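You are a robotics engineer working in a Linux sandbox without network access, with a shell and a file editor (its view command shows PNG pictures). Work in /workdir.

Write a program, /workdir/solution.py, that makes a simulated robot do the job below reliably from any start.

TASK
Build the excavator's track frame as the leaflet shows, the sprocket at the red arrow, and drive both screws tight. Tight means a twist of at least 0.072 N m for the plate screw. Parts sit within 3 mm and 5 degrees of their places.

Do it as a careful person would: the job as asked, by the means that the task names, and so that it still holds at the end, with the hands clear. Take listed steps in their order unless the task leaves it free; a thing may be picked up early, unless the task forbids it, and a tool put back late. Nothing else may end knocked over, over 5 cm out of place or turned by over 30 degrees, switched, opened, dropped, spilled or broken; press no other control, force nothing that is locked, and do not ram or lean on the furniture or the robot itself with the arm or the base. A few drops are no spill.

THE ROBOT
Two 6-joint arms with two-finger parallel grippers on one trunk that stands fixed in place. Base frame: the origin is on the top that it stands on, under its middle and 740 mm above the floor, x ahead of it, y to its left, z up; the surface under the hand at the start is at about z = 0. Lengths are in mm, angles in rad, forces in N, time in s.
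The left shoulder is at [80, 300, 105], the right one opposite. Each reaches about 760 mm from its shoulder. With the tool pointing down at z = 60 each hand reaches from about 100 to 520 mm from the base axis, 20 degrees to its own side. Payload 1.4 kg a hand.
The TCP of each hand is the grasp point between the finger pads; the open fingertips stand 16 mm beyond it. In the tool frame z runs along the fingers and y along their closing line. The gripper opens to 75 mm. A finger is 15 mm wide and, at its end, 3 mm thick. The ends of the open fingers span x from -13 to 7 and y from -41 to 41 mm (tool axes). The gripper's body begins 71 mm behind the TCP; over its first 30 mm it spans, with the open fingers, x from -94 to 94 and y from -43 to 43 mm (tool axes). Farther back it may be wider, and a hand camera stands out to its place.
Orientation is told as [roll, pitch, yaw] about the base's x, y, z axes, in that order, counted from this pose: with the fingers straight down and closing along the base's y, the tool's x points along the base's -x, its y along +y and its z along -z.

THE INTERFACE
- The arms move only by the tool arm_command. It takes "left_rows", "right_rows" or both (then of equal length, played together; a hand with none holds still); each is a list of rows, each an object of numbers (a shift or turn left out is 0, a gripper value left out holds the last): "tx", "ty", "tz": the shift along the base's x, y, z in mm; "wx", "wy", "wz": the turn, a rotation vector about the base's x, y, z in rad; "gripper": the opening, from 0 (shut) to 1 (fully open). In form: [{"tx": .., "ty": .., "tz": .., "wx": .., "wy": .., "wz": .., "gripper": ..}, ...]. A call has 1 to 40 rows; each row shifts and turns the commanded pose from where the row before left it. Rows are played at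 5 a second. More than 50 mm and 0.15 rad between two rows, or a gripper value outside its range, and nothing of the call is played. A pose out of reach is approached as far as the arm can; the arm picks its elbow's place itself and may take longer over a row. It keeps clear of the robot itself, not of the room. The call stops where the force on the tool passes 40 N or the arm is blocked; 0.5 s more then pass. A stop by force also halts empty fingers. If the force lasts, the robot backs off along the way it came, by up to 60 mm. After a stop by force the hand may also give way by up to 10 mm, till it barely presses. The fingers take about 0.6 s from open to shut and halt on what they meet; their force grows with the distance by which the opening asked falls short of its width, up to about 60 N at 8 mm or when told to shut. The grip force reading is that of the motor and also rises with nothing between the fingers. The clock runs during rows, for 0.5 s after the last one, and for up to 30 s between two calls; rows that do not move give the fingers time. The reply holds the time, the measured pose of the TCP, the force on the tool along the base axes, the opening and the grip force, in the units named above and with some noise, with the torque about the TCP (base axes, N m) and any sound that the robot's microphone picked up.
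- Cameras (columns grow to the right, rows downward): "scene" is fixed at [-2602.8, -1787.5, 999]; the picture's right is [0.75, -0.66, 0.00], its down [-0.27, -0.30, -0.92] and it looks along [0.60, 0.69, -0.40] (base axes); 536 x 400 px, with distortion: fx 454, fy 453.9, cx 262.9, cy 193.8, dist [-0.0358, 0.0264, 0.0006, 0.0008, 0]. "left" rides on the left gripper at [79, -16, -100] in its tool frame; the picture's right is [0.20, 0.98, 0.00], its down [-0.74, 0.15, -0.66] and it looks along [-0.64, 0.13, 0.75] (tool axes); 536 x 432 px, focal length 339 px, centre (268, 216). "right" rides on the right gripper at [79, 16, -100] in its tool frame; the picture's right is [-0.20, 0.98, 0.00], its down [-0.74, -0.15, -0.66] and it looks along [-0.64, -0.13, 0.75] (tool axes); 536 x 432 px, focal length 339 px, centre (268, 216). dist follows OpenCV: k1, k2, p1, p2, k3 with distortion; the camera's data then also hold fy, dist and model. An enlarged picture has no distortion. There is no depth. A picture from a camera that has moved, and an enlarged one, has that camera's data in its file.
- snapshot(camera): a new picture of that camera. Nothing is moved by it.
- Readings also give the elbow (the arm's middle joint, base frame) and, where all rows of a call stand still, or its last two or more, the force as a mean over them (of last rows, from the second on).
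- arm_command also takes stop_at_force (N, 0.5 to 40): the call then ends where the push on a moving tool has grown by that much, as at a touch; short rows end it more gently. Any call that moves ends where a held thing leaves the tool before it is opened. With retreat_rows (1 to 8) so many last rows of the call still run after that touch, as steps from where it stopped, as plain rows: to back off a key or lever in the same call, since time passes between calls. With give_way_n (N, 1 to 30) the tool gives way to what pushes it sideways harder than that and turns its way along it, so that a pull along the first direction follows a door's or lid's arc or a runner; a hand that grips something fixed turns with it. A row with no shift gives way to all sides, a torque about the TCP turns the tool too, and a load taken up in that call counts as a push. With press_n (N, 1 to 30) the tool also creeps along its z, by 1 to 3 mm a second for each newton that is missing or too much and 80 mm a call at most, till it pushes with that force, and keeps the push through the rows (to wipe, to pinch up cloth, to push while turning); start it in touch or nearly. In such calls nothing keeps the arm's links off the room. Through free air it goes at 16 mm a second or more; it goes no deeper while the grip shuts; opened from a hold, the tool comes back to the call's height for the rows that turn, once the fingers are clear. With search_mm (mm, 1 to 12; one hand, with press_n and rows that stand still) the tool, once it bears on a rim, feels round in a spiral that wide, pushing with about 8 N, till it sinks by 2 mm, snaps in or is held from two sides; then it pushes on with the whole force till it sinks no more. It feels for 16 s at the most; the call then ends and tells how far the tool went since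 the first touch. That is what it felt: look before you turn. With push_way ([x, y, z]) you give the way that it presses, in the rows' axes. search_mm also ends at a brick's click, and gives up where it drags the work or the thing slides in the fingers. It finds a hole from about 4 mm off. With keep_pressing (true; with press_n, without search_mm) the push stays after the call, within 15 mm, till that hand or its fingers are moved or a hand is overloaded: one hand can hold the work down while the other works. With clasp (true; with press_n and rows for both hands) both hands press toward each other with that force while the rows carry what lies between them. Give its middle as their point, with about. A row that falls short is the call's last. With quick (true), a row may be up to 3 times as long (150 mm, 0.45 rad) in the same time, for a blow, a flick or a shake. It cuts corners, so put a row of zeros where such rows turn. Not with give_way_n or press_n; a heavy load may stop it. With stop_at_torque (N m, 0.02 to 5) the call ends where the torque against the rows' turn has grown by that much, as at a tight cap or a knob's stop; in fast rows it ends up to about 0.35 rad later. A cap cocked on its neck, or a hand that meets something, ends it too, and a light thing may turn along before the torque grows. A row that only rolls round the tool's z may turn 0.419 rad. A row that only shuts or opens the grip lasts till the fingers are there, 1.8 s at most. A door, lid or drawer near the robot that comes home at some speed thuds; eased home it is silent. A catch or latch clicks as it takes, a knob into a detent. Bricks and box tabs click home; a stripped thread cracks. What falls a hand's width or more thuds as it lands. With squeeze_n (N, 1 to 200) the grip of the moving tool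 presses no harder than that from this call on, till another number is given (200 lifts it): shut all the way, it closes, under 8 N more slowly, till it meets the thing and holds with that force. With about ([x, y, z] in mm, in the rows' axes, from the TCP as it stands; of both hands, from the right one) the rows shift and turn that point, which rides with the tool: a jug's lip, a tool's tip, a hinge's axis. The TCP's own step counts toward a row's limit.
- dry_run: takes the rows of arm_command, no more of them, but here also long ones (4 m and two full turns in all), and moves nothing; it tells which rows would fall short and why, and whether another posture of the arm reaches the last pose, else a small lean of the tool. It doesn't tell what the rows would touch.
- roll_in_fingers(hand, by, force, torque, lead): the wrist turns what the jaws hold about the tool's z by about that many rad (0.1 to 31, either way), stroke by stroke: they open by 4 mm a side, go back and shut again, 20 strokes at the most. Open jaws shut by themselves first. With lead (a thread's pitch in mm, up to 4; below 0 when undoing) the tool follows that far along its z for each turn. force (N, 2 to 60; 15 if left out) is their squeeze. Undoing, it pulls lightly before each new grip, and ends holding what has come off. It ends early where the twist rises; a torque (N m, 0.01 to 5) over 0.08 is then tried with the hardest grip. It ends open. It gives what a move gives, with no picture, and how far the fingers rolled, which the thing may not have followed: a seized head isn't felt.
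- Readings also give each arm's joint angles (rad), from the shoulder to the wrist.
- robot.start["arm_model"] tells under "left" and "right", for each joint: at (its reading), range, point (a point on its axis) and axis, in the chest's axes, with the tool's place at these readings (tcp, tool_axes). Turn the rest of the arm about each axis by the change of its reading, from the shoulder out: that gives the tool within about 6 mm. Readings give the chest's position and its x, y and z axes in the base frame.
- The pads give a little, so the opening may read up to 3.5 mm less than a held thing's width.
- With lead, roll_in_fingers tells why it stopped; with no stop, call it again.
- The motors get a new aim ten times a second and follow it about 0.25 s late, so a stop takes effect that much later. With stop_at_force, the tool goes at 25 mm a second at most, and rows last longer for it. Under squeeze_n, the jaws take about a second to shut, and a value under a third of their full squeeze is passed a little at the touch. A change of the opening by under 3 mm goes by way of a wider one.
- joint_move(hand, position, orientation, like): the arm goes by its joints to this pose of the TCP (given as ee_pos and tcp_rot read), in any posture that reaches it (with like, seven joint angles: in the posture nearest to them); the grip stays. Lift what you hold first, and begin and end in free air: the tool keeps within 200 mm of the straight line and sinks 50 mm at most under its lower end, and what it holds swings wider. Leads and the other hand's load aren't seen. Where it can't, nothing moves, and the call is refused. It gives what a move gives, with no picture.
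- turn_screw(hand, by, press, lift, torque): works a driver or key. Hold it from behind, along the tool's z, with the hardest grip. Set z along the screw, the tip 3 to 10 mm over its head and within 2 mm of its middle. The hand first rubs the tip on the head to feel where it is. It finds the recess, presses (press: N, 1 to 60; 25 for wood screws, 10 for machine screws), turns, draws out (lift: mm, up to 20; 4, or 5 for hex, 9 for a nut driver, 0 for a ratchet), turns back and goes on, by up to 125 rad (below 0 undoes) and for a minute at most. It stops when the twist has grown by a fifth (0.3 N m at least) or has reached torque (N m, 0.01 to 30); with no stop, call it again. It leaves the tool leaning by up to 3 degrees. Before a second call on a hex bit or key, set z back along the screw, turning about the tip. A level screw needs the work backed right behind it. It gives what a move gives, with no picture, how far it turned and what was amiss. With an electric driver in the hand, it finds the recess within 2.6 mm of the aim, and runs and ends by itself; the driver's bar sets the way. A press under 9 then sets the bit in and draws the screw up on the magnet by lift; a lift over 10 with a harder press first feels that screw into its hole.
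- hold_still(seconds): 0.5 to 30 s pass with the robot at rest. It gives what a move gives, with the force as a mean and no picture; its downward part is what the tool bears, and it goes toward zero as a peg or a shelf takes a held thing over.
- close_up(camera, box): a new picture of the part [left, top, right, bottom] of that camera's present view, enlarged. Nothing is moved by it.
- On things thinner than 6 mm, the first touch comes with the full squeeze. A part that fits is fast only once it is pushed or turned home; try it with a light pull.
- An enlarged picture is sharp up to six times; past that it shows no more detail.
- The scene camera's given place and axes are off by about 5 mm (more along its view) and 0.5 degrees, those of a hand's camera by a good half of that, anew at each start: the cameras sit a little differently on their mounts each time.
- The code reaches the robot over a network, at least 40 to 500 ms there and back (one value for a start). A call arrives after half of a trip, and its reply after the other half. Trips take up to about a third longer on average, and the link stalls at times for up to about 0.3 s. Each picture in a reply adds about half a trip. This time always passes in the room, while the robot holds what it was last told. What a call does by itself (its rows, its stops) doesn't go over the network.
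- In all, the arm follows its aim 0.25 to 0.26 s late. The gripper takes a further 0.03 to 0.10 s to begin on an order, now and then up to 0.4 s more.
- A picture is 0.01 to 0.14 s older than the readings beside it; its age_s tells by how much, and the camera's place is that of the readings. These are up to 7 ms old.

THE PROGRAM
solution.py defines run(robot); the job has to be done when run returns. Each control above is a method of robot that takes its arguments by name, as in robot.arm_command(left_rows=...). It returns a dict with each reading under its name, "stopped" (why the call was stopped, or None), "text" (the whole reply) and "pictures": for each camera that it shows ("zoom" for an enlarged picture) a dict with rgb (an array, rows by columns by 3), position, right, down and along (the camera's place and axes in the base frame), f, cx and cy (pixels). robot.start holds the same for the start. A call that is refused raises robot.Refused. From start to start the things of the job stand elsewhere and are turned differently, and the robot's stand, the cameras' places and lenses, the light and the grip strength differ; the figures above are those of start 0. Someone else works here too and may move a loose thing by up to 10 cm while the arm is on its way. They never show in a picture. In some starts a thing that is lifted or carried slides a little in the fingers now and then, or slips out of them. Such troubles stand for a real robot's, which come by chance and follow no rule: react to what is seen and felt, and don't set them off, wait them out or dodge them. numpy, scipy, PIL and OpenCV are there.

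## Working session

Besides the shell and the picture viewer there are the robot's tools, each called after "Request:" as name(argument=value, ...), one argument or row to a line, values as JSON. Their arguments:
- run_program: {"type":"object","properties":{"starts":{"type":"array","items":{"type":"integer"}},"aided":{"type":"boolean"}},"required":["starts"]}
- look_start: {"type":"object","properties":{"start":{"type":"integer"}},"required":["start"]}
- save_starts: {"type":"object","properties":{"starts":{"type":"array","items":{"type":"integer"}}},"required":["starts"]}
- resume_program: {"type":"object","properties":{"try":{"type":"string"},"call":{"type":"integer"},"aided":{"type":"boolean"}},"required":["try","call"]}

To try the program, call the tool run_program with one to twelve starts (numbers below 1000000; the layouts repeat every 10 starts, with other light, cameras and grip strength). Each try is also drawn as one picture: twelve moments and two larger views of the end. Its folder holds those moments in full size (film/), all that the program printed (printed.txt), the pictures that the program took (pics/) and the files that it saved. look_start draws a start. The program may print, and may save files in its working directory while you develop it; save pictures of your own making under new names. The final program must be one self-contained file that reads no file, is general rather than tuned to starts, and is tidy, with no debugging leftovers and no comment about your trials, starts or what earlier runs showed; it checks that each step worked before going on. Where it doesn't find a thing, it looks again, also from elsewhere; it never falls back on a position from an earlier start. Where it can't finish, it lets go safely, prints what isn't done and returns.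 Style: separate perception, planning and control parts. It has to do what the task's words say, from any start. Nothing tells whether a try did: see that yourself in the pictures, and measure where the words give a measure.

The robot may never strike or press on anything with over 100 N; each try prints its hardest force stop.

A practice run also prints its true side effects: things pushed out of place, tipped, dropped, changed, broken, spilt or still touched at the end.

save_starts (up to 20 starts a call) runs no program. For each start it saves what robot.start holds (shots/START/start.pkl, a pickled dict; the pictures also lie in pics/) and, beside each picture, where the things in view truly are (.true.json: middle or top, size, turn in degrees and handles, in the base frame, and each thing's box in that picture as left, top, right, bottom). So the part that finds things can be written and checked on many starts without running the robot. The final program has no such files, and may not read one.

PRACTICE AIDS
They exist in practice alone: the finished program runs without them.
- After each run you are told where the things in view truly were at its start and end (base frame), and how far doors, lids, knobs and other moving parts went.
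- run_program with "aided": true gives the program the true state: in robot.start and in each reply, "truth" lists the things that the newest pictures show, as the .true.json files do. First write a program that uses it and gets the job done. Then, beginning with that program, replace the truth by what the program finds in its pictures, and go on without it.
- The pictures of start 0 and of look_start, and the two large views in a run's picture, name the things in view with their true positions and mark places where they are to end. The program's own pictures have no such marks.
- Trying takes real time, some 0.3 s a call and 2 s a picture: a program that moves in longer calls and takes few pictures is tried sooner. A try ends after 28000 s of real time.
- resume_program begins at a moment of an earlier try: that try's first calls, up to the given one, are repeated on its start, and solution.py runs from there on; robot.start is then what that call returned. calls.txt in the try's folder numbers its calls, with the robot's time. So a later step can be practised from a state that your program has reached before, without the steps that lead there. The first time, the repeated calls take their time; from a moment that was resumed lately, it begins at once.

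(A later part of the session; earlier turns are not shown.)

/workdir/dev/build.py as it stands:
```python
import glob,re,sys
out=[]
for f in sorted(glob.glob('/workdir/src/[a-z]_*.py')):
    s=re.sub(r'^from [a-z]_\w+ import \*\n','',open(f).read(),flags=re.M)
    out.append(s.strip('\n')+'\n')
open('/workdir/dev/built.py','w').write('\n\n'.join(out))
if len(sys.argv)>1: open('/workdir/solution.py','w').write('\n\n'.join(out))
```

```bash
cd /workdir; cat src/d_fit.py src/e_scene.py
```

```text
from b_shapes import *
from c_arm import *
# ======================================================================================================
# Perception: fitting the known shapes to pictures
# ======================================================================================================

PICTURE_SIZE = np.array([536, 432])


class View:
    """A picture from a hand's camera, with what is needed to tell where that camera really was."""

    def __init__(self, picture, arm, q, opening):
        self.rgb = picture["rgb"]
        self.f = picture["f"]
        self.centre = np.array([picture["cx"], picture["cy"]]) - 0.5
        self.arm, self.opening = arm, opening
        self.posture = arm.posture(q)
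        self.reading = read_camera(picture) @ inverse(arm.given_mount)
        lab = cv2.cvtColor(self.rgb.astype(np.float32) / 255, cv2.COLOR_RGB2Lab) * np.float32([1, 1.3, 1.3])
        self.lab = cv2.GaussianBlur(lab, (0, 0), 0.7)
        self.gripper = gripper_solids(round(opening))
        self.update()

    def update(self):
        """Places the camera by the arm's present calibration."""
        self.tool = self.arm.real(self.posture, self.reading)
        self.camera = self.tool @ self.arm.camera_on_tool
        self.eye = self.camera[:3, 3]

    def pixels(self, points):
        local = (np.asarray(points, float) - self.eye) @ self.camera[:3, :3]
        return local[..., :2] / np.maximum(local[..., 2:], 1.0) * self.f + self.centre

    def rays(self, pixels):
        flat = (np.asarray(pixels, float) - self.centre) / self.f
        return unit(np.concatenate([flat, np.ones_like(flat[..., :1])], -1) @ self.camera[:3, :3].T)

    def on_level(self, pixels, z):
        rays = self.rays(pixels)
        return self.eye + rays * (z - self.eye[2]) / np.minimum(rays[..., 2:], -1e-3)

    def in_picture(self, pixels, border=3):
        return np.all((pixels > border) & (pixels < np.array(self.rgb.shape[1::-1]) - 1 - border), -1)

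    def in_sight(self, points, others=(), margin=0.7):
        """Which points lie in the picture, hidden neither by the gripper nor by the other (shape, pose) things."""
        seen = self.in_picture(self.pixels(points))
        for solids, place in [(self.gripper, self.tool)] + [(shape.solids, place) for shape, place in others]:
            back = inverse(place)
            seen &= unhidden(apply(back, points), apply(back, self.eye), solids, margin)
        return seen

    def outline(self, shape, place, others=()):
        """The shape's edge points as seen here: their places in the room and the picture, and their normals."""
        edges = shape.edges(apply(inverse(place), self.eye))
        points, tangents = apply(place, edges[:, :3]), edges[:, 3:] @ place[:3, :3].T
        if shape is not FINGERTIPS:
            seen = self.in_sight(points, others)
            points, tangents = points[seen], tangents[seen]
        pixels = self.pixels(points)
        return points, pixels, unit(self.pixels(points + 0.1 * tangents) - pixels)[:, ::-1] * (1, -1)

    def edge_peaks(self, pixels, normals, reach):
        """Along each normal: the offsets of the colour steps, and their strengths."""
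        offsets = np.arange(-reach - 2, reach + 3)
        tangents = normals[:, ::-1] * (1, -1)
        grid = (pixels[:, None, None] + normals[:, None, None] * offsets[:, None, None]
                + tangents[:, None, None] * np.array([-1.3, 0, 1.3])[:, None])
        colours = cv2.remap(self.lab, grid.reshape(len(pixels), -1, 2).astype(np.float32), None, cv2.INTER_LINEAR,
                            borderMode=cv2.BORDER_REPLICATE).reshape(len(pixels), len(offsets), 3, 3).mean(2)
        slope = np.linalg.norm(colours[:, 2:] - colours[:, :-2], axis=2) / 2
        before, at, after = slope[:, :-2], slope[:, 1:-1], slope[:, 2:]
        peak = (at >= before) & (at > after) & (at > 0.6)
        between = (before - after) / np.minimum(2 * (before - 2 * at + after), -1e-9)
        return offsets[2:-2] + np.where(peak, between, 0), np.where(peak, at, 0)

    @cached_property
    def edge_field(self):
        """Edge strength and direction at each pixel, as the two parts of a doubled angle."""
        lab = cv2.GaussianBlur(self.lab, (0, 0), 0.8)
        gx, gy = cv2.Sobel(lab, -1, 1, 0) / 8, cv2.Sobel(lab, -1, 0, 1) / 8
        xx, yy, xy = (gx * gx).sum(2), (gy * gy).sum(2), (gx * gy).sum(2)
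        gain = 1 / (xx + yy + 1.5 ** 2)
        return [cv2.GaussianBlur(part * gain, (0, 0), 1.0) for part in (xx - yy, 2 * xy)]

    def match(self, pixels, normals, reach):
        """How well these edge points meet the picture's edges at each shift of up to reach pixels."""
        size = 2 * reach + 1
        pixels = pixels.round().astype(int)
        corner = pixels.min(0)
        span = pixels.max(0) - corner + 1
        total = np.zeros((size, size), np.float32)
        weights = (normals[:, 0] ** 2 - normals[:, 1] ** 2, 2 * normals[:, 0] * normals[:, 1])
        for part, weight in zip(self.edge_field, weights):
            kernel = np.zeros(span[::-1], np.float32)
            np.add.at(kernel, tuple((pixels - corner).T[::-1]), weight)
            window = cv2.warpAffine(part, np.float32([[1, 0, reach - corner[0]], [0, 1, reach - corner[1]]]),
                                    tuple(int(n) for n in span + size - 1), flags=cv2.INTER_NEAREST)
            total += cv2.matchTemplate(window, kernel, cv2.TM_CCORR)
        return total / len(pixels)


@dataclass
class Fit:
    pose: np.ndarray
    share: float = 0.0
    count: int = 0
    information: np.ndarray = None

    @property
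    def good(self):
        return self.share > 0.55 and self.count > 20


def search(view, shape, guess, reach, turns=(0.0,), scales=(1.0,), others=(), level=False):
    """The pose within reach (mm) of the guess at which the shape's edges best meet the picture's.

    The guess is swung about the camera, or with level it slides over the table; it is tried at each turn about
    the line of sight (the upright, with level) and at each scale.
    """
    points = view.outline(shape, guess, others)[0]
    if len(points) < 10:
        return guess, 0.0
    middle = points.mean(0)
    sight = middle - view.eye
    reach = int(np.ceil(reach * view.f / norm(sight)))
    best = (guess, -1.0)
    for angle, scale in itertools.product(turns, scales):
        centre = view.eye + sight / scale
        tried = shifted(turned_about(middle, turn((UP if level else unit(sight)) * angle)) @ guess, centre - middle)
        points, pixels, normals = view.outline(shape, tried, others)
        if len(points) < 10:
            continue
        scores = view.match(pixels, normals, reach)
        row, column = np.unravel_index(scores.argmax(), scores.shape)
        if scores[row, column] > best[1]:
            pixel = view.pixels(centre) + (column - reach, row - reach)
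            move = (pose(view.on_level(pixel, centre[2]) - centre) if level
                    else turned_about(view.eye, turn_between(unit(sight), view.rays(pixel))))
            best = (move @ tried, float(scores[row, column]))
    return best


def refine(views, shape, guess, spread, others=(), widths=(4, 2.5, 1.5, 1, 0.8), expected=None):
    """Draws the shape's edges onto those in the pictures.

    spread tells how far (shifts and turns along the room's axes) the pose may lie from the expected one.
    """
    expected = guess if expected is None else expected
    prior = np.diag(1 / np.square(spread)) if np.ndim(spread) == 1 else np.linalg.inv(spread)
    place = guess
    for width in widths:
        rows, misses, strengths = [], [], []
        for view in views:
            points, pixels, normals = view.outline(shape, place, others)
            if not len(points):
                continue
            offsets, strength = view.edge_peaks(pixels, normals, int(2.5 * width) + 1)
            liking = np.sqrt(np.minimum(strength, 10)) * np.exp(-offsets ** 2 / (2 * (1.5 * width) ** 2))
            chosen = np.arange(len(points)), liking.argmax(1)
            local = (points - view.eye) @ view.camera[:3, :3]
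            pull = np.column_stack([normals, -(normals * local[:, :2]).sum(1) / local[:, 2]])
            pull = (pull * view.f / local[:, 2:]) @ view.camera[:3, :3].T
            rows.append(np.hstack([pull, np.cross(points - place[:3, 3], pull)]))
            misses.append(offsets[chosen])
            strengths.append(strength[chosen])
        if not rows:
            return Fit(guess, information=prior)
        jacobian, miss, strength = np.vstack(rows), np.concatenate(misses), np.concatenate(strengths)
        away, step = difference(place, expected), np.zeros(6)
        for _ in range(5):
            weight = np.minimum(strength, 3) / 3 / (1 + ((miss - jacobian @ step) / (0.7 * width + 0.3)) ** 2) ** 2
            information = jacobian.T @ (jacobian * weight[:, None])
            step = np.linalg.solve(information + prior, jacobian.T @ (weight * miss) - prior @ away)
        place = nudged(place, step)
    met = (np.abs(miss - jacobian @ step) < 1.2) & (strength > 0)
    return Fit(place, float(met.mean()), int(met.sum()), information)


def fit_sheet_freely(view, shape, guess, others=()):
    """The pose of the frame or the plate in a picture of an arm whose calibration can't be trusted yet."""
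    spread = [20] * 3 + [0.1] * 3
    guess = search(view, shape, guess, 10 + 0.16 * norm(guess[:3, 3] - view.eye), np.radians(np.arange(-9, 10, 1.5)),
                   (0.9, 0.95, 1, 1.05, 1.1), others)[0]
    guess = refine([view], shape, guess, spread, others, (5, 3, 2, 1.2)).pose
    guess = search(view, shape, guess, 6, np.radians([-1, 0, 1]), (0.98, 1, 1.02), others)[0]
    return refine([view], shape, guess, spread, others, (3, 2, 1.2, 0.8, 0.8))


def fit_lying(views, shape, guess, reach, turns, others=()):
    """The pose of a thing that rests level near the guess, searched in the first picture and refined in all."""
    guess = search(views[0], shape, guess, reach, turns, others=others, level=True)[0]
    return refine(views, shape, guess, [5, 5, 1.0, 0.006, 0.006, 0.1], others)


def fit_held(view, shape, guess, others=()):
    """The pose of a part between the fingers, where it may have slid or swung about their closing line."""
    across = view.tool[:3, 1]
    spread = np.zeros((6, 6))
    spread[:3, :3] = 2.0 ** 2 * np.eye(3) - (2.0 ** 2 - 0.5 ** 2) * np.outer(across, across)
    spread[3:, 3:] = 0.02 ** 2 * np.eye(3) + 0.04 ** 2 * np.outer(across, across) + np.outer(guess[:3, 2], guess[:3, 2])
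    best = None
    for swing in (0, -0.15, 0.15, -0.3, 0.3):
        swung = turned_about(apply(guess, UP * shape.height * 0.7), turn(across * swing)) @ guess
        found = search(view, shape, swung, 5, others=others)[0]
        fit = refine([view], shape, found, spread, others, (5, 3.5, 2.5, 1.5, 1, 0.8), pose(found[:3, 3], swung[:3, :3]))
        if best is None or fit.share > best.share + 0.03:
            best = fit
        if best.share > 0.8:
            break
    return best


def fit_on_pin(view, shape, seat, heights, others=()):
    """The pose of a part on a pin or in a hole, where it may be stuck at about one of these heights over its seat."""
    fits = []
    for height in heights:
        guess = shifted(seat, height * UP)
        found = search(view, shape, guess, 2.5, shape.turns, others=others, level=True)[0]
        fits.append(refine([view], shape, found, [0.4, 0.4, 3, 0.02, 0.02, 1], others, expected=pose(guess[:3, 3], found[:3, :3])))
        if fits[-1].share > 0.8:
            break
    return max(fits, key=lambda fit: fit.share)


def camera_mount(view):
    """The camera's pose on the tool, as a picture of the open fingertips shows it."""
    guess = search(view, FINGERTIPS, view.tool, 10, np.radians([-1, 0, 1]), np.arange(0.92, 1.09, 0.02))[0]
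    fit = refine([view], FINGERTIPS, guess, [10] * 3 + [0.006] * 3, widths=(2, 1.2, 0.8, 0.8))
    return shifted(view.arm.mount, FINGERTIP - apply(inverse(view.tool) @ fit.pose, FINGERTIP))


class Sighting:
    """A thing's pose relative to the camera of one picture, and how sure that is."""

    def __init__(self, view, thing, fit):
        self.view, self.thing = view, thing
        self.relative = inverse(view.camera) @ fit.pose
        centre, size = fit.pose[:3, 3], thing.shape.radius
        lever = np.eye(6)
        lever[:3, 3:] = np.cross(centre - apply(view.tool, (0, 0, -130)), np.eye(3)).T
        play = lever @ np.diag(np.square([0.25] * 3 + [0.002] * 3)) @ lever.T
        depth = np.r_[(centre - view.eye) * 0.15 / size, 0, 0, 0]
        lean = np.diag(np.square([0, 0, 0] + [0.4 / size] * 3))
        noise = np.linalg.inv(fit.information + 1e-4 * np.eye(6)) + play + np.outer(depth, depth) + lean
        self.whiten = np.linalg.inv(np.linalg.cholesky(noise))


def learn(arm, sightings, unmeasured):
    """Calibrates the arm by its sightings, and with it measures where the unmeasured things lie on their levels.

    Returns for each sighting how many standard deviations of it stay unexplained.
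    """
    count, level_moves = len(arm.errors), np.eye(6)[:, [0, 1, 5]]
    prior = np.diag(np.r_[1 / arm.ERROR_SPREAD ** 2, [1e-6] * 3 * len(unmeasured)])
    for attempt in range(7):
        normal, gradient, unexplained = prior.copy(), prior[:, :count] @ (arm.USUAL_ERRORS - arm.errors), []
        for sighting in sightings:
            view = sighting.view
            view.update()
            seen = view.camera @ sighting.relative
            miss = sighting.whiten @ difference(sighting.thing.pose, seen)
            jacobian = sighting.whiten @ np.hstack([arm.sensitivity(view.posture, view.tool, seen[:3, 3])]
                                                   + [-level_moves * (thing is sighting.thing) for thing in unmeasured])
            unexplained.append(norm(miss) / 6 ** 0.5)
            weight = 1 / (1 + (unexplained[-1] / 2.5) ** 2) if attempt > 1 else 1.0
            normal += weight * jacobian.T @ jacobian
            gradient += weight * jacobian.T @ miss
        step = np.linalg.solve(normal, gradient)
        arm.errors = arm.errors + step[:count]
        for thing, move in zip(unmeasured, step[count:].reshape(-1, 3)):
            thing.pose = nudged(thing.pose, level_moves @ move)
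    arm.certainty = np.linalg.inv(np.linalg.inv(normal)[:count, :count])
    return np.array(unexplained)
from d_fit import *
# ======================================================================================================
# Perception: what stands on the table
# ======================================================================================================

WORK_MIDDLE = np.array([150.0, -150.0, 0.0])
MAP_CELL = 4.0
MAP = np.dstack([*np.meshgrid(np.arange(-300, 900, MAP_CELL), np.arange(-900, 900, MAP_CELL)), np.zeros((450, 300))])


def disc(diameter):
    size = int(diameter) // 2 * 2 + 1
    return cv2.getStructuringElement(cv2.MORPH_ELLIPSE, (size, size))


def morph(mask, operation, diameter):
    return cv2.morphologyEx(mask.astype(np.uint8), operation, disc(diameter)) > 0


def log_colours(rgb):
    """Per pixel the logarithms of green, of red over green and of blue over green."""
    logs = np.log(cv2.GaussianBlur(rgb.astype(np.float32), (0, 0), 1.0) + 6)
    return np.dstack([logs[..., 1], logs[..., 0] - logs[..., 1], logs[..., 2] - logs[..., 1]])


def sample(view, image, points):
    """The image's values where the view shows these points; zero outside of it."""
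    pixels = view.pixels(points).astype(np.float32)
    values = cv2.remap(image.astype(np.float32), pixels.reshape(-1, pixels.shape[-2], 2), None, cv2.INTER_NEAREST)
    return values.reshape(pixels.shape[:-1] + image.shape[2:])


def covered(view, hulls, margin=0):
    """The pixels that these convex sets of points cover, and those up to margin pixels around them."""
    mask = np.zeros(view.rgb.shape[:2], np.uint8)
    for points in hulls:
        ahead = points[(points - view.eye) @ view.camera[:3, 2] > 20]
        if len(ahead) > 2:
            cv2.fillConvexPoly(mask, cv2.convexHull(view.pixels(ahead).round().astype(np.int32)), 1)
    return morph(mask, cv2.MORPH_DILATE, 2 * margin + 1)


def behind_gripper(view):
    return covered(view, [apply(view.tool, solid.corners) for solid in view.gripper], view.f / 60)


class TableColour:
    """The green of the table's top as one camera shows it."""

    def __init__(self, views):
        colours = np.vstack([log_colours(view.rgb)[~behind_gripper(view) & (view.rgb.max(2) < 250)][::7] for view in views])
        colours = colours[(colours[:, 1] + colours[:, 2] / 2 < 0) & (colours[:, 0] > np.median(colours[:, 0]) - 0.4)]
        counts, reds, blues = np.histogram2d(colours[:, 1], colours[:, 2], np.arange(-0.8, 0.6, 0.02))
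        row, column = np.unravel_index(cv2.GaussianBlur(counts, (0, 0), 1).argmax(), counts.shape)
        self.green = np.median(colours[np.linalg.norm(colours[:, 1:] - (reds[row], blues[column]), axis=1) < 0.05], 0)

    def relative(self, view):
        return log_colours(view.rgb) - self.green

    def table(self, view):
        light, red, blue = self.relative(view).transpose(2, 0, 1)
        washed_out = (view.rgb[..., 1] > 250) & (view.rgb[..., 2] > 200) & (self.green[0] > np.log(215))
        return (np.hypot(red, blue) < 0.09) & (light > -0.7) | washed_out

    def pale(self, view):
        """Paper, and the floor beyond the table's edge."""
        light, red, blue = self.relative(view).transpose(2, 0, 1)
        return (light > -0.25) & (red - blue < 0.4)


def find_sheets(view, colour):
    """Frame and side plate, found by their red arrows: (shape, fit) for each that the view shows."""
    relative, table, open_view = colour.relative(view), colour.table(view), ~behind_gripper(view)
    red = relative[..., 1] > np.where(relative[..., 2] > -0.25, 0.45, 0.7)
    _, _, stats, centres = cv2.connectedComponentsWithStats(red.astype(np.uint8))
    inner, outer = sheet_rim(6) * (0.92, 0.7, 1), sheet_rim(6) * (1.1, 1.4, 1)
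    found = []
    for area, centre in zip(stats[1:, cv2.CC_STAT_AREA], centres[1:]):
        area *= (norm(view.on_level(centre, 0) - view.eye) / view.f) ** 2
        if not 100 < area < 700:
            continue
        around = view.on_level(centre, 0) + circle_edge(0, 0, 0, 16, 12)[:, :3]
        yellow = np.median(sample(view, relative[..., 1] - relative[..., 2], around)) > 0.22
        shape, level, face = (PLATE, REST_LEVEL, PLATE_THICKNESS) if yellow else (FRAME, 0.0, SHEET)
        arrow = view.on_level(centre, level + face) - face * UP
        places = [flat_pose(*arrow[:2], yaw, level) @ pose((*-ARROW.mean(0), 0)) for yaw in np.radians(np.arange(0, 360, 3))]
        votes = np.where(table, 1.0, -1.0) * open_view
        inside, outside = (sample(view, votes, np.array([apply(place, ring) for place in places])).mean(1)
                           for ring in (inner, outer))
        best = np.argmax(outside - inside)
        if outside[best] > 0.15 and inside[best] < -0.4:
            fit = fit_sheet_freely(view, shape, places[best])
            if fit.share > 0.6 and fit.count > 80:
                found.append((shape, fit))
    return found


def bulky(mask, scale):
    """What of a mask (scale: mm a pixel) belongs to things far larger than the loose parts."""
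    inner = cv2.distanceTransform(mask.astype(np.uint8), cv2.DIST_L2, 3) * scale > 36
    return mask & (cv2.distanceTransform((~inner).astype(np.uint8), cv2.DIST_L2, 3) * scale < 56)


@dataclass
class Overview:
    """A picture from high above the table, with its camera's table colour and the robot's parts that stand in it."""
    view: View
    colour: TableColour
    robot: list

    def open_to_view(self):
        return ~behind_gripper(self.view) & ~covered(self.view, self.robot, 3)

    def odd_pixels(self, sheets):
        """What differs from the bare table around it, and belongs neither to these hulls nor to anything bulky."""
        view, scale = self.view, self.view.eye[2] / self.view.f
        known = covered(view, sheets, 3 / scale) | ~self.open_to_view()
        table = self.colour.table(view)
        weight = (morph(table, cv2.MORPH_ERODE, 4 / scale) & ~known).astype(np.float32)
        weighted = np.dstack([view.lab * weight[..., None], weight])
        ground = cv2.GaussianBlur(weighted, (0, 0), 5 / scale) + 0.02 * cv2.blur(weighted, (int(80 / scale),) * 2)
        odd = np.linalg.norm(view.lab - ground[..., :3] / (ground[..., 3:] + 1e-6), axis=2) > 9
        large = morph(bulky(~morph(table, cv2.MORPH_OPEN, 5 / scale) & ~known, scale), cv2.MORPH_DILATE, 6 / scale)
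        return morph(odd, cv2.MORPH_CLOSE, 4 / scale) & ~known & ~large


def thickest_spot(view, odd):
    """The middle of the thickest patch of odd pixels and that patch, or None where only specks are left."""
    scale = view.eye[2] / view.f
    depth = cv2.distanceTransform(odd.astype(np.uint8), cv2.DIST_L2, 3) * scale
    row, column = np.unravel_index(depth.argmax(), depth.shape)
    if depth[row, column] < 1.7:
        return None
    rows, columns = np.indices(odd.shape)
    labels = cv2.connectedComponents(odd.astype(np.uint8))[1]
    patch = (labels == labels[row, column]) & (np.hypot(rows - row, columns - column) * scale < 45)
    return np.array([columns[patch].mean(), rows[patch].mean()]), patch


def fit_part(view, shape, pixel, reach, lying=False, level=0.0):
    """The best pose of a part that stands or lies within reach (mm) of what the view shows at that pixel."""
    rest = shifted(shape.lying if lying else pose(), level * UP)
    middle = apply(rest, UP * shape.height / 2)
    guess = shifted(rest, view.on_level(pixel, middle[2]) - middle)
    return fit_lying([view], shape, guess, reach, np.radians(np.arange(0, 360, 12)) if lying else shape.turns)


def identify(view, colour, pixel, reach):
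    """The part that an enlarged picture shows near that pixel, on the table or in the screw block; or None."""
    def located(shape, lying):
        fit = fit_part(view, shape, pixel, reach, lying)
        if fit.share < 0.62 or fit.count < 25:
            return None
        hull, scale = Thing(shape, fit.pose).hull, norm(fit.pose[:3, 3] - view.eye) / view.f
        around = covered(view, [hull], 5 / scale) & ~covered(view, [hull], 1.5 / scale)
        if colour.table(view)[around].mean() > 0.4:
            return shape, fit
        if shape is SCREW and not lying and colour.pale(view)[around].mean() < 0.3:
            return shape, fit_part(view, shape, view.pixels(hull.mean(0)), 4, level=BLOCK_LEVEL)
        return None

    for lying in (False, True):
        found = list(filter(None, (located(shape, lying) for shape in PARTS if shape.rests_on or not lying)))
        if found:
            shape, fit = max(found, key=lambda item: item[1].count * item[1].share ** 2)
            return Thing(shape, fit.pose)
    return None


class TableMap:
    """Where the table has been seen bare, and what stands on it elsewhere."""

    def __init__(self):
        self.bare = np.zeros(MAP.shape[:2], bool)
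        self.times_seen, self.times_pale = np.zeros((2, *MAP.shape[:2]))

    def add(self, overview):
        view, colour, clear = overview.view, overview.colour, overview.open_to_view()
        self.bare |= sample(view, clear & morph(colour.table(view), cv2.MORPH_OPEN, view.f / 100), MAP) > 0
        self.times_seen += sample(view, clear, MAP)
        self.times_pale += sample(view, clear & colour.pale(view), MAP)

    @staticmethod
    def at(cells, points):
        index = ((np.asarray(points)[..., :2] - MAP[0, 0, :2]) / MAP_CELL).round().astype(int)
        index = np.clip(index, 0, np.array(cells.shape[::-1]) - 1)
        return cells[index[..., 1], index[..., 0]]

    def clutter(self, known):
        """Upright columns (x, y, radius, top) that fill what stands on the table apart from the known hulls.

        Small things are blocks; bulky ones are as tall as the screwdrivers or, where pale, slope like the leaflet.
        """
        free = np.zeros(self.bare.shape, np.uint8)
        for hull in known:
            cv2.fillConvexPoly(free, cv2.convexHull(((hull - MAP[0, 0])[:, :2] / MAP_CELL).round().astype(np.int32)), 1)
        free = self.bare | morph(free, cv2.MORPH_DILATE, 24 / MAP_CELL)
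        unseen, paleness = self.times_seen == 0, self.times_pale / np.maximum(self.times_seen, 1)
        taken = morph(~unseen & ~free, cv2.MORPH_OPEN, 3)
        pale = cv2.blur(paleness * taken, (21, 21)) > 0.3 * cv2.blur(1.0 * taken, (21, 21))
        tall, sloping = bulky(taken, MAP_CELL) & ~pale, bulky(taken | unseen, MAP_CELL) & taken & pale
        points = MAP[::3, ::3][(taken | unseen)[::3, ::3]]
        toward_robot = points[:, None] - unit(points - WORK_MIDDLE)[:, None] * np.arange(0, 200, MAP_CELL)[:, None]
        behind_edge = np.cumsum(self.at(free, toward_robot), axis=1) == 0
        on_slope = (self.at(sloping, toward_robot) & behind_edge).any(1) & ~behind_edge[:, -1]
        tops = np.select([self.at(tall, points), on_slope, self.at(taken & ~sloping, points)],
                         [230, 1.4 * MAP_CELL * behind_edge.sum(1), 19])
        return np.column_stack([points[:, :2], np.full(len(points), 8.0), tops])[tops > 0]
```

```bash
cd /workdir; printf "import sys; sys.path.insert(0,'/workdir/dev')\nfrom dv import *\ndef run(robot): develop(robot,stop=16,strokes=2)\n" > solution.py; cd dev; python build.py; python -c "import dv; print('ok')"; cat ../solution.py
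```

```text
ok
import sys; sys.path.insert(0,'/workdir/dev')
from dv import *
def run(robot): develop(robot,stop=16,strokes=2)
```

Request:
run_program(
  starts=[13,14,15,17,19],
  aided=true,
)

```text
start 13: the program ran to its end; ended at 996 s after 1169 calls; force stops 0; side effects: none; picture: runs/036_start13/film.png
truly, at the start (base frame, mm): track frame middle [165.0, -121.0, 18.0], turned 178.0 degrees; axle bush middle [425.0, 212.0, 12.0], turned 149.0 degrees; idler wheel middle [245.0, -333.0, 10.0], turned -88.0 degrees; track roller middle [453.0, 110.0, 12.0], turned -39.0 degrees; side plate middle [443.0, -76.0, 16.0], turned -84.0 degrees; plate screw middle [482.0, -324.0, 20.0], turned -88.0 degrees; screw block middle [482.0, -304.0, 10.0], turned -88.0 degrees; electric cross screwdriver middle [506.0, -421.0, 159.0], turned -73.0 degrees; tool block middle [520.0, -461.0, 35.0], turned -73.0 degrees; cross screwdriver middle [532.0, -500.0, 101.0], turned -73.0 degrees; plate rest middle [443.0, -76.0, 7.0], turned -84.0 degrees; box of track bolts middle [700.0, 383.0, 29.0], turned -89.0 degrees; box of shims middle [708.0, 247.0, 25.0], turned -88.0 degrees; track frame leaflet middle [664.0, -97.0, 133.0], turned -86.0 degrees
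truly, at the end (base frame, mm): track frame middle [165.0, -123.0, 18.0], turned 178.0 degrees; axle bush middle [43.0, -116.0, 17.0], turned 145.0 degrees; idler wheel middle [42.0, -117.0, 18.0], turned -99.0 degrees; track roller middle [143.0, -101.0, 17.0], turned -47.0 degrees; carrier roller middle [94.0, -141.0, 17.0], turned 74.0 degrees; side plate middle [164.0, -123.0, 31.0], turned 178.0 degrees; plate screw middle [128.0, -131.0, 33.0], turned -9.0 degrees; electric cross screwdriver middle [506.0, -421.0, 159.0], turned -73.0 degrees; way bar (green end pushed in: it drives in; red: o middle [502.0, -423.0, 108.0], slid to 5.0 (shut -5.0, open 5.0); cross screwdriver middle [532.0, -500.0, 101.0], turned -73.0 degrees; electric cross screwdriver shaft middle [507.0, -421.0, 55.0], turned to -0.0 degrees (shut 0.0, open 360.0); tool block middle [520.0, -461.0, 35.0], turned -73.0 degrees; screw block middle [480.0, -301.0, 10.0], turned -92.0 degrees
truly, parts that move: way bar (green end pushed in: it drives in; red: o slides from -5 (shut) to 5 (open) mm: 5 at the start, 5 to 5 on the way, 5 at the end; electric cross screwdriver shaft turns from 0 (shut) to 360 (open) degrees: -0 at the start, -0 to -0 on the way, -0 at the end
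] gap 8 op 23 merit 8+6 tilt 0.60 put q [ 1.39 -0.72  2.63  0.79  1.97  0.66] gap 5 at [ 120. -137.   50.]
[154]    fit_lying plate screw [ 481.7 -325.5   11.5] lean 0.1 yaw -0.0 share 0.65 n 90
[155]    fit_lying plate screw [ 482.1 -324.9   11.6] lean 0.1 yaw 0.0 share 0.61 n 86
    lower left 0.4 miss [-1.7  0.7 -0.4] F 7.8
    grip opening 8.0
[156]    fit_held plate screw moved [-0.2  0.3  1. ] lean 4.8 share 0.78 n 63
[157]    fit_lying side plate [ 163.2 -123.6   29. ] lean 1.7 yaw 178.0 share 0.92 n 310
[158]    fit_held plate screw moved [ 0.4  0.1 -0.7] lean 0.6 share 0.75 n 62
[159]    fit_lying side plate [ 163.7 -123.9   28.7] lean 1.7 yaw 177.8 share 0.92 n 276
[160]    fit_held plate screw moved [ 0.6  0.1 -0.9] lean 0.2 share 0.76 n 65
[161]    fit_lying side plate [ 163.9 -123.7   29. ] lean 1.7 yaw 177.8 share 0.92 n 285
[162]    fit_held plate screw moved [-0.  -0.3  0.4] lean 6.0 share 0.81 n 64
[163]    fit_lying side plate [ 163.4 -123.2   29.2] lean 1.6 yaw 178.0 share 0.91 n 287
    lower left 0.2 miss [-1.1 -0.4 -0.2] F -0.1
[164]    fit_held plate screw moved [-0.2  0.1 -0.2] lean 2.5 share 0.66 n 35
[165][166]    fit_lying side plate [ 163.7 -123.4   29.1] lean 1.6 yaw 177.8 share 0.88 n 303
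    fit_on_pin plate screw off [ 0.1 -0.2  5.2] lean 1.9 share 0.63 n 71
== 14 driving screw 1 call 1052 sim 890.8 real 1286
    plan_stroke 3.30
[167]    fit_lying side plate [ 163.7 -122.7   29.1] lean 1.6 yaw 178.1 share 0.85 n 177
[168][169]    fit_lying side plate [ 163.8 -122.7   29. ] lean 1.6 yaw 178.1 share 0.84 n 185
    fit_on_pin plate screw off [0.2 0.1 4. ] lean 2.4 share 0.76 n 82
    twirl stop False twist 0.06 opening 8.0
[170][171]    fit_lying side plate [ 164.2 -122.9   28.9] lean 1.5 yaw 177.9 share 0.85 n 185
    fit_on_pin plate screw off [0.2 0.2 3.6] lean 1.9 share 0.77 n 83
    twirl stop False twist 0.06 opening 7.7
== 15 driving screw 2 call 1107 sim 939.0 real 1379
    plan_stroke 3.30
[172]    fit_lying side plate [ 163.8 -122.5   29.1] lean 1.4 yaw 177.8 share 0.92 n 117
[173][174]    fit_lying side plate [ 163.3 -122.5   29.3] lean 1.6 yaw 177.9 share 0.89 n 133
    fit_on_pin plate screw off [0.3 0.1 4.2] lean 1.8 share 0.69 n 74
    twirl stop False twist 0.03 opening 7.7
[175][176]    fit_lying side plate [ 163.7 -122.6   29.2] lean 1.4 yaw 178.1 share 0.90 n 134
    fit_on_pin plate screw off [-0.   0.1  3.5] lean 2.0 share 0.77 n 83
    twirl stop False twist 0.09 opening 7.7
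UNDONE [] sim 995.9 real 1497

start 14: the program ran to its end; ended at 1056 s after 1045 calls; force stops 0; side effects: none; picture: runs/036_start14/film.png
truly, at the start (base frame, mm): track frame middle [286.0, -125.0, 18.0], turned -86.0 degrees; idler wheel middle [160.0, -406.0, 10.0], turned -133.0 degrees; track roller middle [502.0, 137.0, 12.0], turned 169.0 degrees; track roller middle [373.0, -136.0, 12.0], turned 15.0 degrees; track roller middle [273.0, -329.0, 12.0], turned -69.0 degrees; side plate middle [445.0, -31.0, 16.0], turned -89.0 degrees; plate screw middle [502.0, -187.0, 8.0], turned -64.0 degrees; plate screw middle [370.0, -253.0, 8.0], turned 21.0 degrees; screw block middle [430.0, -295.0, 10.0], turned -90.0 degrees; way bar (green end pushed in: it drives in; red: o middle [422.0, -425.0, 108.0], slid to 5.0 (shut -5.0, open 5.0); electric cross screwdriver middle [427.0, -427.0, 159.0], turned -109.0 degrees; electric cross screwdriver shaft middle [427.0, -427.0, 55.0], turned to -0.0 degrees (shut 0.0, open 360.0); tool block middle [414.0, -467.0, 35.0], turned -109.0 degrees; cross screwdriver middle [401.0, -506.0, 101.0], turned -109.0 degrees; box of track bolts middle [700.0, 383.0, 29.0], turned -89.0 degrees; box of shims middle [708.0, 247.0, 25.0], turned -88.0 degrees
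truly, at the end (base frame, mm): track frame middle [286.0, -125.0, 18.0], turned -86.0 degrees; idler wheel middle [292.0, -247.0, 18.0], turned -104.0 degrees; track roller middle [269.0, -195.0, 17.0], turned 148.0 degrees; side plate middle [285.0, -125.0, 31.0], turned -86.0 degrees; plate screw middle [298.0, -160.0, 33.0], turned -178.0 degrees; electric cross screwdriver middle [427.0, -427.0, 159.0], turned -109.0 degrees; cross screwdriver middle [401.0, -506.0, 101.0], turned -109.0 degrees; way bar (green end pushed in: it drives in; red: o middle [422.0, -425.0, 108.0], slid to 5.0 (shut -5.0, open 5.0); electric cross screwdriver shaft middle [427.0, -427.0, 55.0], turned to -0.0 degrees (shut 0.0, open 360.0); tool block middle [414.0, -467.0, 35.0], turned -109.0 degrees; screw block middle [430.0, -295.0, 10.0], turned -90.0 degrees
truly, parts that move: way bar (green end pushed in: it drives in; red: o slides from -5 (shut) to 5 (open) mm: 5 at the start, 5 to 5 on the way, 5 at the end; electric cross screwdriver shaft turns from 0 (shut) to 360 (open) degrees: -0 at the start, -0 to -0 on the way, -0 at the end
share 0.82 n 88
== 13 setting screw 2 call 930 sim 900.3 real 1221
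    direct_route right [ 503. -185.    7.] lies False pick q [ 0.33  0.72  1.24  1.22  1.58 -1.96] gap 36 op 23 merit 18+17 tilt 0.00 put q [0.52 0.25 1.84 1.09 1.58 0.04] gap 7 at [ 298. -158.   53.]
[143]    fit_lying plate screw [ 502.8 -185.2   -1.3] lean 0.1 yaw 0.1 share 0.93 n 124
[144]    fit_lying plate screw [ 503.1 -185.2   -1. ] lean 0.1 yaw 0.0 share 0.75 n 101
    lower left -0.3 miss [1.1 0.9 0.3] F 1.5
    grip opening 7.8
[145]    fit_held plate screw moved [-0.9 -0.5 -0.2] lean 0.9 share 0.74 n 55
[146]    fit_lying side plate [ 286.4 -123.7   28.8] lean 1.6 yaw -86.1 share 0.90 n 266
[147]    fit_held plate screw moved [-0.  -0.   0.1] lean 0.3 share 0.76 n 57
[148]    fit_lying side plate [ 286.5 -123.5   28.8] lean 1.6 yaw -86.1 share 0.90 n 254
[149]    fit_held plate screw moved [-0.5 -0.1  0.7] lean 0.6 share 0.76 n 57
[150]    fit_lying side plate [ 286.3 -123.8   29.2] lean 1.6 yaw -86.1 share 0.91 n 267
    lower left 0.0 miss [-0.  -0.2 -0. ] F -0.1
[151]    fit_held plate screw moved [ 1.6  0.2 -0.9] lean 3.1 share 0.87 n 47
[152][153]    fit_lying side plate [ 285.8 -123.5   29.5] lean 1.6 yaw -86.1 share 0.88 n 258
    fit_on_pin plate screw off [ 0.3 -0.1  3.9] lean 1.8 share 0.77 n 82
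== 14 driving screw 1 call 983 sim 951.7 real 1303
    plan_stroke 3.30
[154]    fit_lying side plate [ 286.5 -123.4   29.4] lean 1.7 yaw -86.1 share 0.96 n 156
[155][156]    fit_lying side plate [ 286.9 -124.    29.4] lean 1.7 yaw -86.3 share 0.88 n 152
    fit_on_pin plate screw off [-0. -0.  4.] lean 2.2 share 0.84 n 91
    twirl stop False twist 0.05 opening 7.8
[157][158]    fit_lying side plate [ 286.2 -122.5   29.3] lean 1.6 yaw -86.0 share 0.94 n 165
    fit_on_pin plate screw off [ 0.  -0.   3.6] lean 2.2 share 0.76 n 82
    twirl stop False twist 0.08 opening 7.8
== 15 driving screw 2 call 1011 sim 1000.7 real 1394
    plan_stroke 3.30
[159]    fit_lying side plate [ 286.6 -123.4   29.2] lean 1.6 yaw -86.3 share 0.95 n 133
[160][161]    fit_lying side plate [ 286.7 -123.2   29.2] lean 1.5 yaw -86.1 share 0.92 n 143
    fit_on_pin plate screw off [-0.1 -0.   4. ] lean 2.1 share 0.83 n 90
    twirl stop False twist 0.09 opening 7.8
[162][163]    fit_lying side plate [ 286.4 -122.5   29.4] lean 1.5 yaw -86.1 share 0.92 n 143
    fit_on_pin plate screw off [-0.  -0.1  3.8] lean 1.9 share 0.84 n 91
    twirl stop False twist 0.11 opening 7.8
UNDONE [] sim 1055.9 real 1503

start 15: the program ran to its end; ended at 1622 s after 1953 calls; force stops 1, the hardest at 50 N; side effects: none; picture: runs/036_start15/film.png
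truly, at the start (base frame, mm): track frame middle [35.0, -124.0, 18.0], turned 175.0 degrees; side plate middle [265.0, -63.0, 16.0], turned -93.0 degrees; plate screw middle [348.0, -279.0, 8.0], turned 124.0 degrees; plate screw middle [355.0, -380.0, 8.0], turned 179.0 degrees; track frame leaflet middle [499.0, -153.0, 133.0], turned -96.0 degrees; screw block middle [280.0, -295.0, 10.0], turned -90.0 degrees; box of shims middle [558.0, 247.0, 25.0], turned -88.0 degrees; box of track bolts middle [550.0, 383.0, 29.0], turned -89.0 degrees; electric cross screwdriver middle [207.0, -445.0, 159.0], turned -65.0 degrees; tool block middle [225.0, -482.0, 35.0], turned -65.0 degrees; cross screwdriver middle [243.0, -520.0, 101.0], turned -65.0 degrees
truly, at the end (base frame, mm): track frame middle [35.0, -124.0, 18.0], turned 175.0 degrees; axle bush middle [-87.0, -111.0, 17.0], turned -143.0 degrees; axle bush middle [156.0, -133.0, 17.0], turned -49.0 degrees; idler wheel middle [-87.0, -111.0, 18.0], turned -106.0 degrees; carrier roller middle [179.0, -49.0, 12.0], turned -147.0 degrees; carrier roller middle [197.0, -101.0, 12.0], turned -174.0 degrees; side plate middle [265.0, -63.0, 16.0], turned -93.0 degrees; plate screw middle [348.0, -279.0, 8.0], turned 124.0 degrees; electric cross screwdriver middle [207.0, -445.0, 159.0], turned -65.0 degrees; cross screwdriver middle [243.0, -520.0, 101.0], turned -65.0 degrees; tool block middle [225.0, -482.0, 35.0], turned -65.0 degrees; screw block middle [280.0, -295.0, 10.0], turned -90.0 degrees; box of track bolts middle [550.0, 383.0, 29.0], turned -89.0 degrees
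truly, parts that move: way bar (green end pushed in: it drives in; red: o slides from -5 (shut) to 5 (open) mm: 5 at the start, 5 to 5 on the way, 5 at the end
ardest at 50 N']
  ! right 1567.4 None ['stops so far: 2, the hardest at 50 N']
  ! right 1568.2 None ['stops so far: 2, the hardest at 50 N']
  ! right 1569.0 None ['stops so far: 2, the hardest at 50 N']
  ! right 1569.8 None ["right hand out of reach, approached as far as the arm can: row 1 (row 1: the arm would meet the robot's body; short by 4.0 mm and 0.0 rad)", 'stops so far: 2, the hardest at 50 N']
  ! right 1570.6 None ["right hand out of reach, approached as far as the arm can: row 1 (row 1: the arm would meet the robot's body; short by 4.0 mm and 0.0 rad)", 'stops so far: 2, the hardest at 50 N']
  ! right 1571.4 None ['stops so far: 2, the hardest at 50 N']
    lower left 49.8 miss [  1.2   0.4 -50.9] F 0.5
Setback in fitting part 8 (track roller): something is in the way at the track roller
  ! right 1572.5 None ['stops so far: 2, the hardest at 50 N']
  ! right 1573.5 None ['stops so far: 2, the hardest at 50 N']
  ! right 1574.9 None ['stops so far: 2, the hardest at 50 N']
  ! left 1576.0 None ['stops so far: 2, the hardest at 50 N']
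  ! right 1585.4 None ['stops so far: 2, the hardest at 50 N']
  ! right 1587.8 None ['stops so far: 2, the hardest at 50 N']
  ! right 1588.9 None ['stops so far: 2, the hardest at 50 N']
[354]    find_again [  33.  -122.2    0. ] lean 0.0 yaw 175.0
  ! right 1594.0 None ['stops so far: 2, the hardest at 50 N']
  ! right 1595.2 None ['stops so far: 2, the hardest at 50 N']
[355]    find_again [263.1 -60.6  13.5] lean 0.5 yaw -93.2
  ! right 1605.5 None ['stops so far: 2, the hardest at 50 N']
  ! right 1606.5 None ['stops so far: 2, the hardest at 50 N']
[356][357]    identify track roller [ 111.2 -392.6   -0.7] lean 0.1 yaw 0.0
[358]    identify none at [ 281. -334.   10.]
[359]    identify none at [ 258. -321.   10.]
    direct_route right [ 111. -393.   11.] lies False pick q [-1.4  -0.32  2.54  1.1   1.46  0.74] gap -3 op 38 merit -27+-3 tilt 0.15 put q [ 2.26 -0.08  2.32  0.99  1.69 -1.27] gap -0 at [-36. -96.  31.]
Setback in fitting part 8 (track roller): the right arm has no free way
  ! right 1615.5 None ['stops so far: 2, the hardest at 50 N']
  ! left 1616.6 None ['stops so far: 2, the hardest at 50 N']
  ! right 1622.1 None ['stops so far: 2, the hardest at 50 N']
UNDONE ['fitting part 8 (track roller)', 'fitting part 9 (carrier roller)', 'fitting part 10 (carrier roller)', 'laying the side plate on', 'setting screw 1', 'setting screw 2', 'driving screw 1', 'driving screw 2'] sim 1622.1 real 2194

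start 17: the program ran to its end; ended at 1400 s after 1164 calls; force stops 0; side effects: none; picture: runs/036_start17/film.png
truly, at the start (base frame, mm): track frame middle [287.0, -234.0, 18.0], turned -104.0 degrees; idler wheel middle [140.0, -491.0, 10.0], turned -134.0 degrees; carrier roller middle [374.0, -203.0, 12.0], turned 67.0 degrees; side plate middle [427.0, -185.0, 16.0], turned -90.0 degrees; plate screw middle [482.0, -304.0, 8.0], turned 100.0 degrees; plate screw middle [502.0, -330.0, 8.0], turned -45.0 degrees; screw block middle [430.0, -395.0, 10.0], turned -90.0 degrees; plate rest middle [427.0, -185.0, 7.0], turned -90.0 degrees; track frame leaflet middle [668.0, -263.0, 133.0], turned -92.0 degrees; electric cross screwdriver middle [498.0, -555.0, 159.0], turned -112.0 degrees; box of track bolts middle [700.0, 283.0, 29.0], turned -89.0 degrees; tool block middle [483.0, -595.0, 35.0], turned -112.0 degrees; cross screwdriver middle [467.0, -633.0, 101.0], turned -112.0 degrees; box of shims middle [708.0, 147.0, 25.0], turned -88.0 degrees
truly, at the end (base frame, mm): track frame middle [288.0, -234.0, 18.0], turned -104.0 degrees; idler wheel middle [256.0, -351.0, 18.0], turned -156.0 degrees; side plate middle [288.0, -234.0, 31.0], turned -104.0 degrees; plate screw middle [289.0, -271.0, 33.0], turned 62.0 degrees; electric cross screwdriver middle [498.0, -555.0, 159.0], turned -112.0 degrees; way bar (green end pushed in: it drives in; red: o middle [493.0, -554.0, 108.0], slid to 5.0 (shut -5.0, open 5.0); cross screwdriver middle [467.0, -633.0, 101.0], turned -112.0 degrees; screw block middle [430.0, -395.0, 10.0], turned -90.0 degrees; electric cross screwdriver shaft middle [498.0, -555.0, 55.0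], turned to -0.0 degrees (shut 0.0, open 360.0); tool block middle [483.0, -595.0, 35.0], turned -112.0 degrees; plate rest middle [429.0, -185.0, 7.0], turned -90.0 degrees
truly, parts that move: way bar (green end pushed in: it drives in; red: o slides from -5 (shut) to 5 (open) mm: 5 at the start, 5 to 5 on the way, 5 at the end; electric cross screwdriver shaft turns from 0 (shut) to 360 (open) degrees: -0 at the start, -0 to -0 on the way, -0 at the end
t 0.00 put q [ 0.1   0.05  2.07  1.02  1.51 -0.02] gap 5 at [ 288. -272.   53.]
[161]    fit_lying plate screw [ 501.3 -334.1   -1.9] lean 0.1 yaw -0.0 share 0.99 n 131
[162]    fit_lying plate screw [ 500.6 -333.5   -1.5] lean 0.1 yaw -0.0 share 0.78 n 105
    lower left -0.5 miss [-0.1  0.3  0.5] F -0.2
    grip opening 7.8
[163]    fit_held plate screw moved [ 0.2 -0.1 -0.6] lean 0.4 share 0.74 n 55
[164]    fit_lying side plate [ 287.4 -235.3   29.2] lean 1.7 yaw -104.7 share 0.92 n 239
[165]    fit_held plate screw moved [ 0.   0.  -0.1] lean 0.4 share 0.78 n 56
[166]    fit_lying side plate [ 287.3 -234.5   29. ] lean 1.8 yaw -104.5 share 0.93 n 224
[167]    fit_held plate screw moved [-0.4 -0.1  0.7] lean 0.1 share 0.75 n 55
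[168]    fit_lying side plate [ 287.2 -236.    29.2] lean 1.8 yaw -104.7 share 0.94 n 239
[169]    fit_held plate screw moved [-0.2 -0.   0.3] lean 0.1 share 0.76 n 55
[170]    fit_lying side plate [ 287.1 -234.8   29.5] lean 1.6 yaw -104.5 share 0.95 n 220
    lower left 0.0 miss [-0.2 -0.6 -0. ] F 4.0
[171]    fit_held plate screw moved [ 1.5  0.2 -0.7] lean 2.7 share 0.87 n 48
[172][173]    fit_lying side plate [ 287.  -233.9   29.6] lean 1.7 yaw -104.5 share 0.90 n 222
    fit_on_pin plate screw off [ 0.2 -0.2  3.9] lean 1.3 share 0.82 n 88
== 14 driving screw 1 call 1044 sim 1253.2 real 1514
    plan_stroke 3.30
[174]    fit_lying side plate [ 287.3 -234.    29.4] lean 1.8 yaw -104.5 share 0.92 n 117
[175][176]    fit_lying side plate [ 287.3 -233.7   29.3] lean 1.7 yaw -104.6 share 0.92 n 136
    fit_on_pin plate screw off [-0.2 -0.2  3.7] lean 2.8 share 0.85 n 91
    twirl stop False twist 0.06 opening 7.8
[177][178]    fit_lying side plate [ 287.8 -234.3   29.3] lean 1.7 yaw -104.7 share 0.87 n 124
    fit_on_pin plate screw off [-0.2 -0.2  3.6] lean 2.2 share 0.84 n 91
    twirl stop False twist 0.07 opening 7.7
== 15 driving screw 2 call 1099 sim 1318.9 real 1644
    plan_stroke 3.30
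[179]    fit_lying side plate [ 287.4 -234.9   29.5] lean 1.7 yaw -104.8 share 0.92 n 114
[180][181]    fit_lying side plate [ 287.7 -234.7   29.3] lean 1.6 yaw -104.8 share 0.89 n 121
    fit_on_pin plate screw off [-0.1 -0.1  3.9] lean 2.2 share 0.81 n 87
    twirl stop False twist 0.05 opening 7.8
[182][183]    fit_lying side plate [ 287.5 -233.7   29.6] lean 1.5 yaw -104.4 share 0.90 n 113
    fit_on_pin plate screw off [-0.1 -0.1  3.5] lean 2.4 share 0.74 n 80
    twirl stop False twist 0.03 opening 7.8
UNDONE [] sim 1399.6 real 1789

start 19: the program ran to its end; ended at 856 s after 1385 calls; force stops 0; side effects: none; picture: runs/036_start19/film.png
truly, at the start (base frame, mm): track frame middle [272.0, -118.0, 18.0], turned 125.0 degrees; drive sprocket middle [117.0, 23.0, 10.0], turned 7.0 degrees; idler wheel middle [240.0, -368.0, 10.0], turned 5.0 degrees; track roller middle [381.0, -311.0, 12.0], turned 87.0 degrees; track roller middle [313.0, -408.0, 12.0], turned -117.0 degrees; carrier roller middle [526.0, -351.0, 12.0], turned -80.0 degrees; side plate middle [371.0, 8.0, 16.0], turned -47.0 degrees; plate screw middle [539.0, -103.0, 8.0], turned 75.0 degrees; box of shims middle [326.0, 393.0, 25.0], turned -43.0 degrees; screw block middle [513.0, -187.0, 10.0], turned -45.0 degrees; way bar (green end pushed in: it drives in; red: o middle [645.0, -298.0, 108.0], slid to 5.0 (shut -5.0, open 5.0); electric cross screwdriver middle [646.0, -293.0, 159.0], turned -15.0 degrees; box of track bolts middle [225.0, 483.0, 29.0], turned -44.0 degrees; electric cross screwdriver shaft middle [646.0, -293.0, 55.0], turned to -0.0 degrees (shut 0.0, open 360.0); tool block middle [687.0, -303.0, 35.0], turned -15.0 degrees;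 track frame leaflet middle [524.0, 92.0, 133.0], turned -43.0 degrees
truly, at the end (base frame, mm): track frame middle [272.0, -118.0, 18.0], turned 125.0 degrees; drive sprocket middle [343.0, -216.0, 18.0], turned -41.0 degrees; idler wheel middle [204.0, -16.0, 18.0], turned 132.0 degrees; track roller middle [59.0, 174.0, 12.0], turned 118.0 degrees; side plate middle [371.0, 8.0, 16.0], turned -47.0 degrees; box of track bolts middle [225.0, 483.0, 29.0], turned -44.0 degrees; box of shims middle [326.0, 393.0, 25.0], turned -43.0 degrees
truly, parts that move: way bar (green end pushed in: it drives in; red: o slides from -5 (shut) to 5 (open) mm: 5 at the start, 5 to 5 on the way, 5 at the end; electric cross screwdriver shaft turns from 0 (shut) to 360 (open) degrees: -0 at the start, -0 to -0 on the way, -0 at the end
148]    find_again [369.5   8.6  13.6] lean 0.1 yaw -47.1
[149][150]    identify none at [ -94. -279.   10.]
[151]    identify none at [-129. -236.   10.]
[152]    identify track roller [ 57.3 175.   -0.1] lean 0.0 yaw 0.0
[153]    identify none at [-153. -207.   10.]
    direct_route right [ 57. 175.  11.] lies False pick q [ 1.49  0.4   1.86  0.22  1.18 -0.48] gap 27 op 60 merit -6+7 tilt 0.75 put q [ 0.74 -0.13  2.47  0.2   1.13 -0.57] gap 10 at [248. -61.  27.]
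[154]    fit_lying track roller [ 59.8 173.4  -0.6] lean 0.1 yaw 0.0 share 0.86 n 100
  ! right 834.6 None ["right hand out of reach, approached as far as the arm can: row 2 (row 2: the arm would meet the robot's body; short by 8.0 mm and 0.0 rad)"]
  ! right 835.4 None ["right hand out of reach, approached as far as the arm can: row 1 (row 1: the arm would meet the robot's body; short by 22.0 mm and 0.0 rad)"]
  ! right 836.2 None ["right hand out of reach, approached as far as the arm can: row 1 (row 1: the arm would meet the robot's body; short by 22.0 mm and 0.0 rad)"]
  ! right 837.0 None ["right hand out of reach, approached as far as the arm can: row 1 (row 1: the arm would meet the robot's body; short by 21.0 mm and 0.0 rad)"]
  ! right 837.7 None ["right hand out of reach, approached as far as the arm can: row 1 (row 1: the arm would meet the robot's body; short by 20.0 mm and 0.0 rad)"]
  ! right 838.5 None ["right hand out of reach, approached as far as the arm can: row 1 (row 1: the arm would meet the robot's body; short by 21.0 mm and 0.0 rad)"]
  ! right 839.2 None ["right hand out of reach, approached as far as the arm can: row 1 (row 1: the arm would meet the robot's body; short by 20.0 mm and 0.0 rad)"]
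  ! right 840.0 None ["right hand out of reach, approached as far as the arm can: row 1 (row 1: the arm would meet the robot's body; short by 21.0 mm and 0.0 rad)"]
  ! right 840.8 None ["right hand out of reach, approached as far as the arm can: row 1 (row 1: the arm would meet the robot's body; short by 21.0 mm and 0.0 rad)"]
[155]    fit_lying track roller [ 59.7 173.8  -0.2] lean 0.1 yaw 0.0 share 0.89 n 126
    lower left 42.0 miss [ -0.7  -1.5 -45.3] F -2.4
Setback in fitting part 8 (track roller): something is in the way at the track roller
UNDONE ['fitting part 8 (track roller)', 'fitting part 9 (carrier roller)', 'fitting part 10 (carrier roller)', 'laying the side plate on', 'setting screw 1', 'setting screw 2', 'driving screw 1', 'driving screw 2'] sim 856.2 real 1382
```

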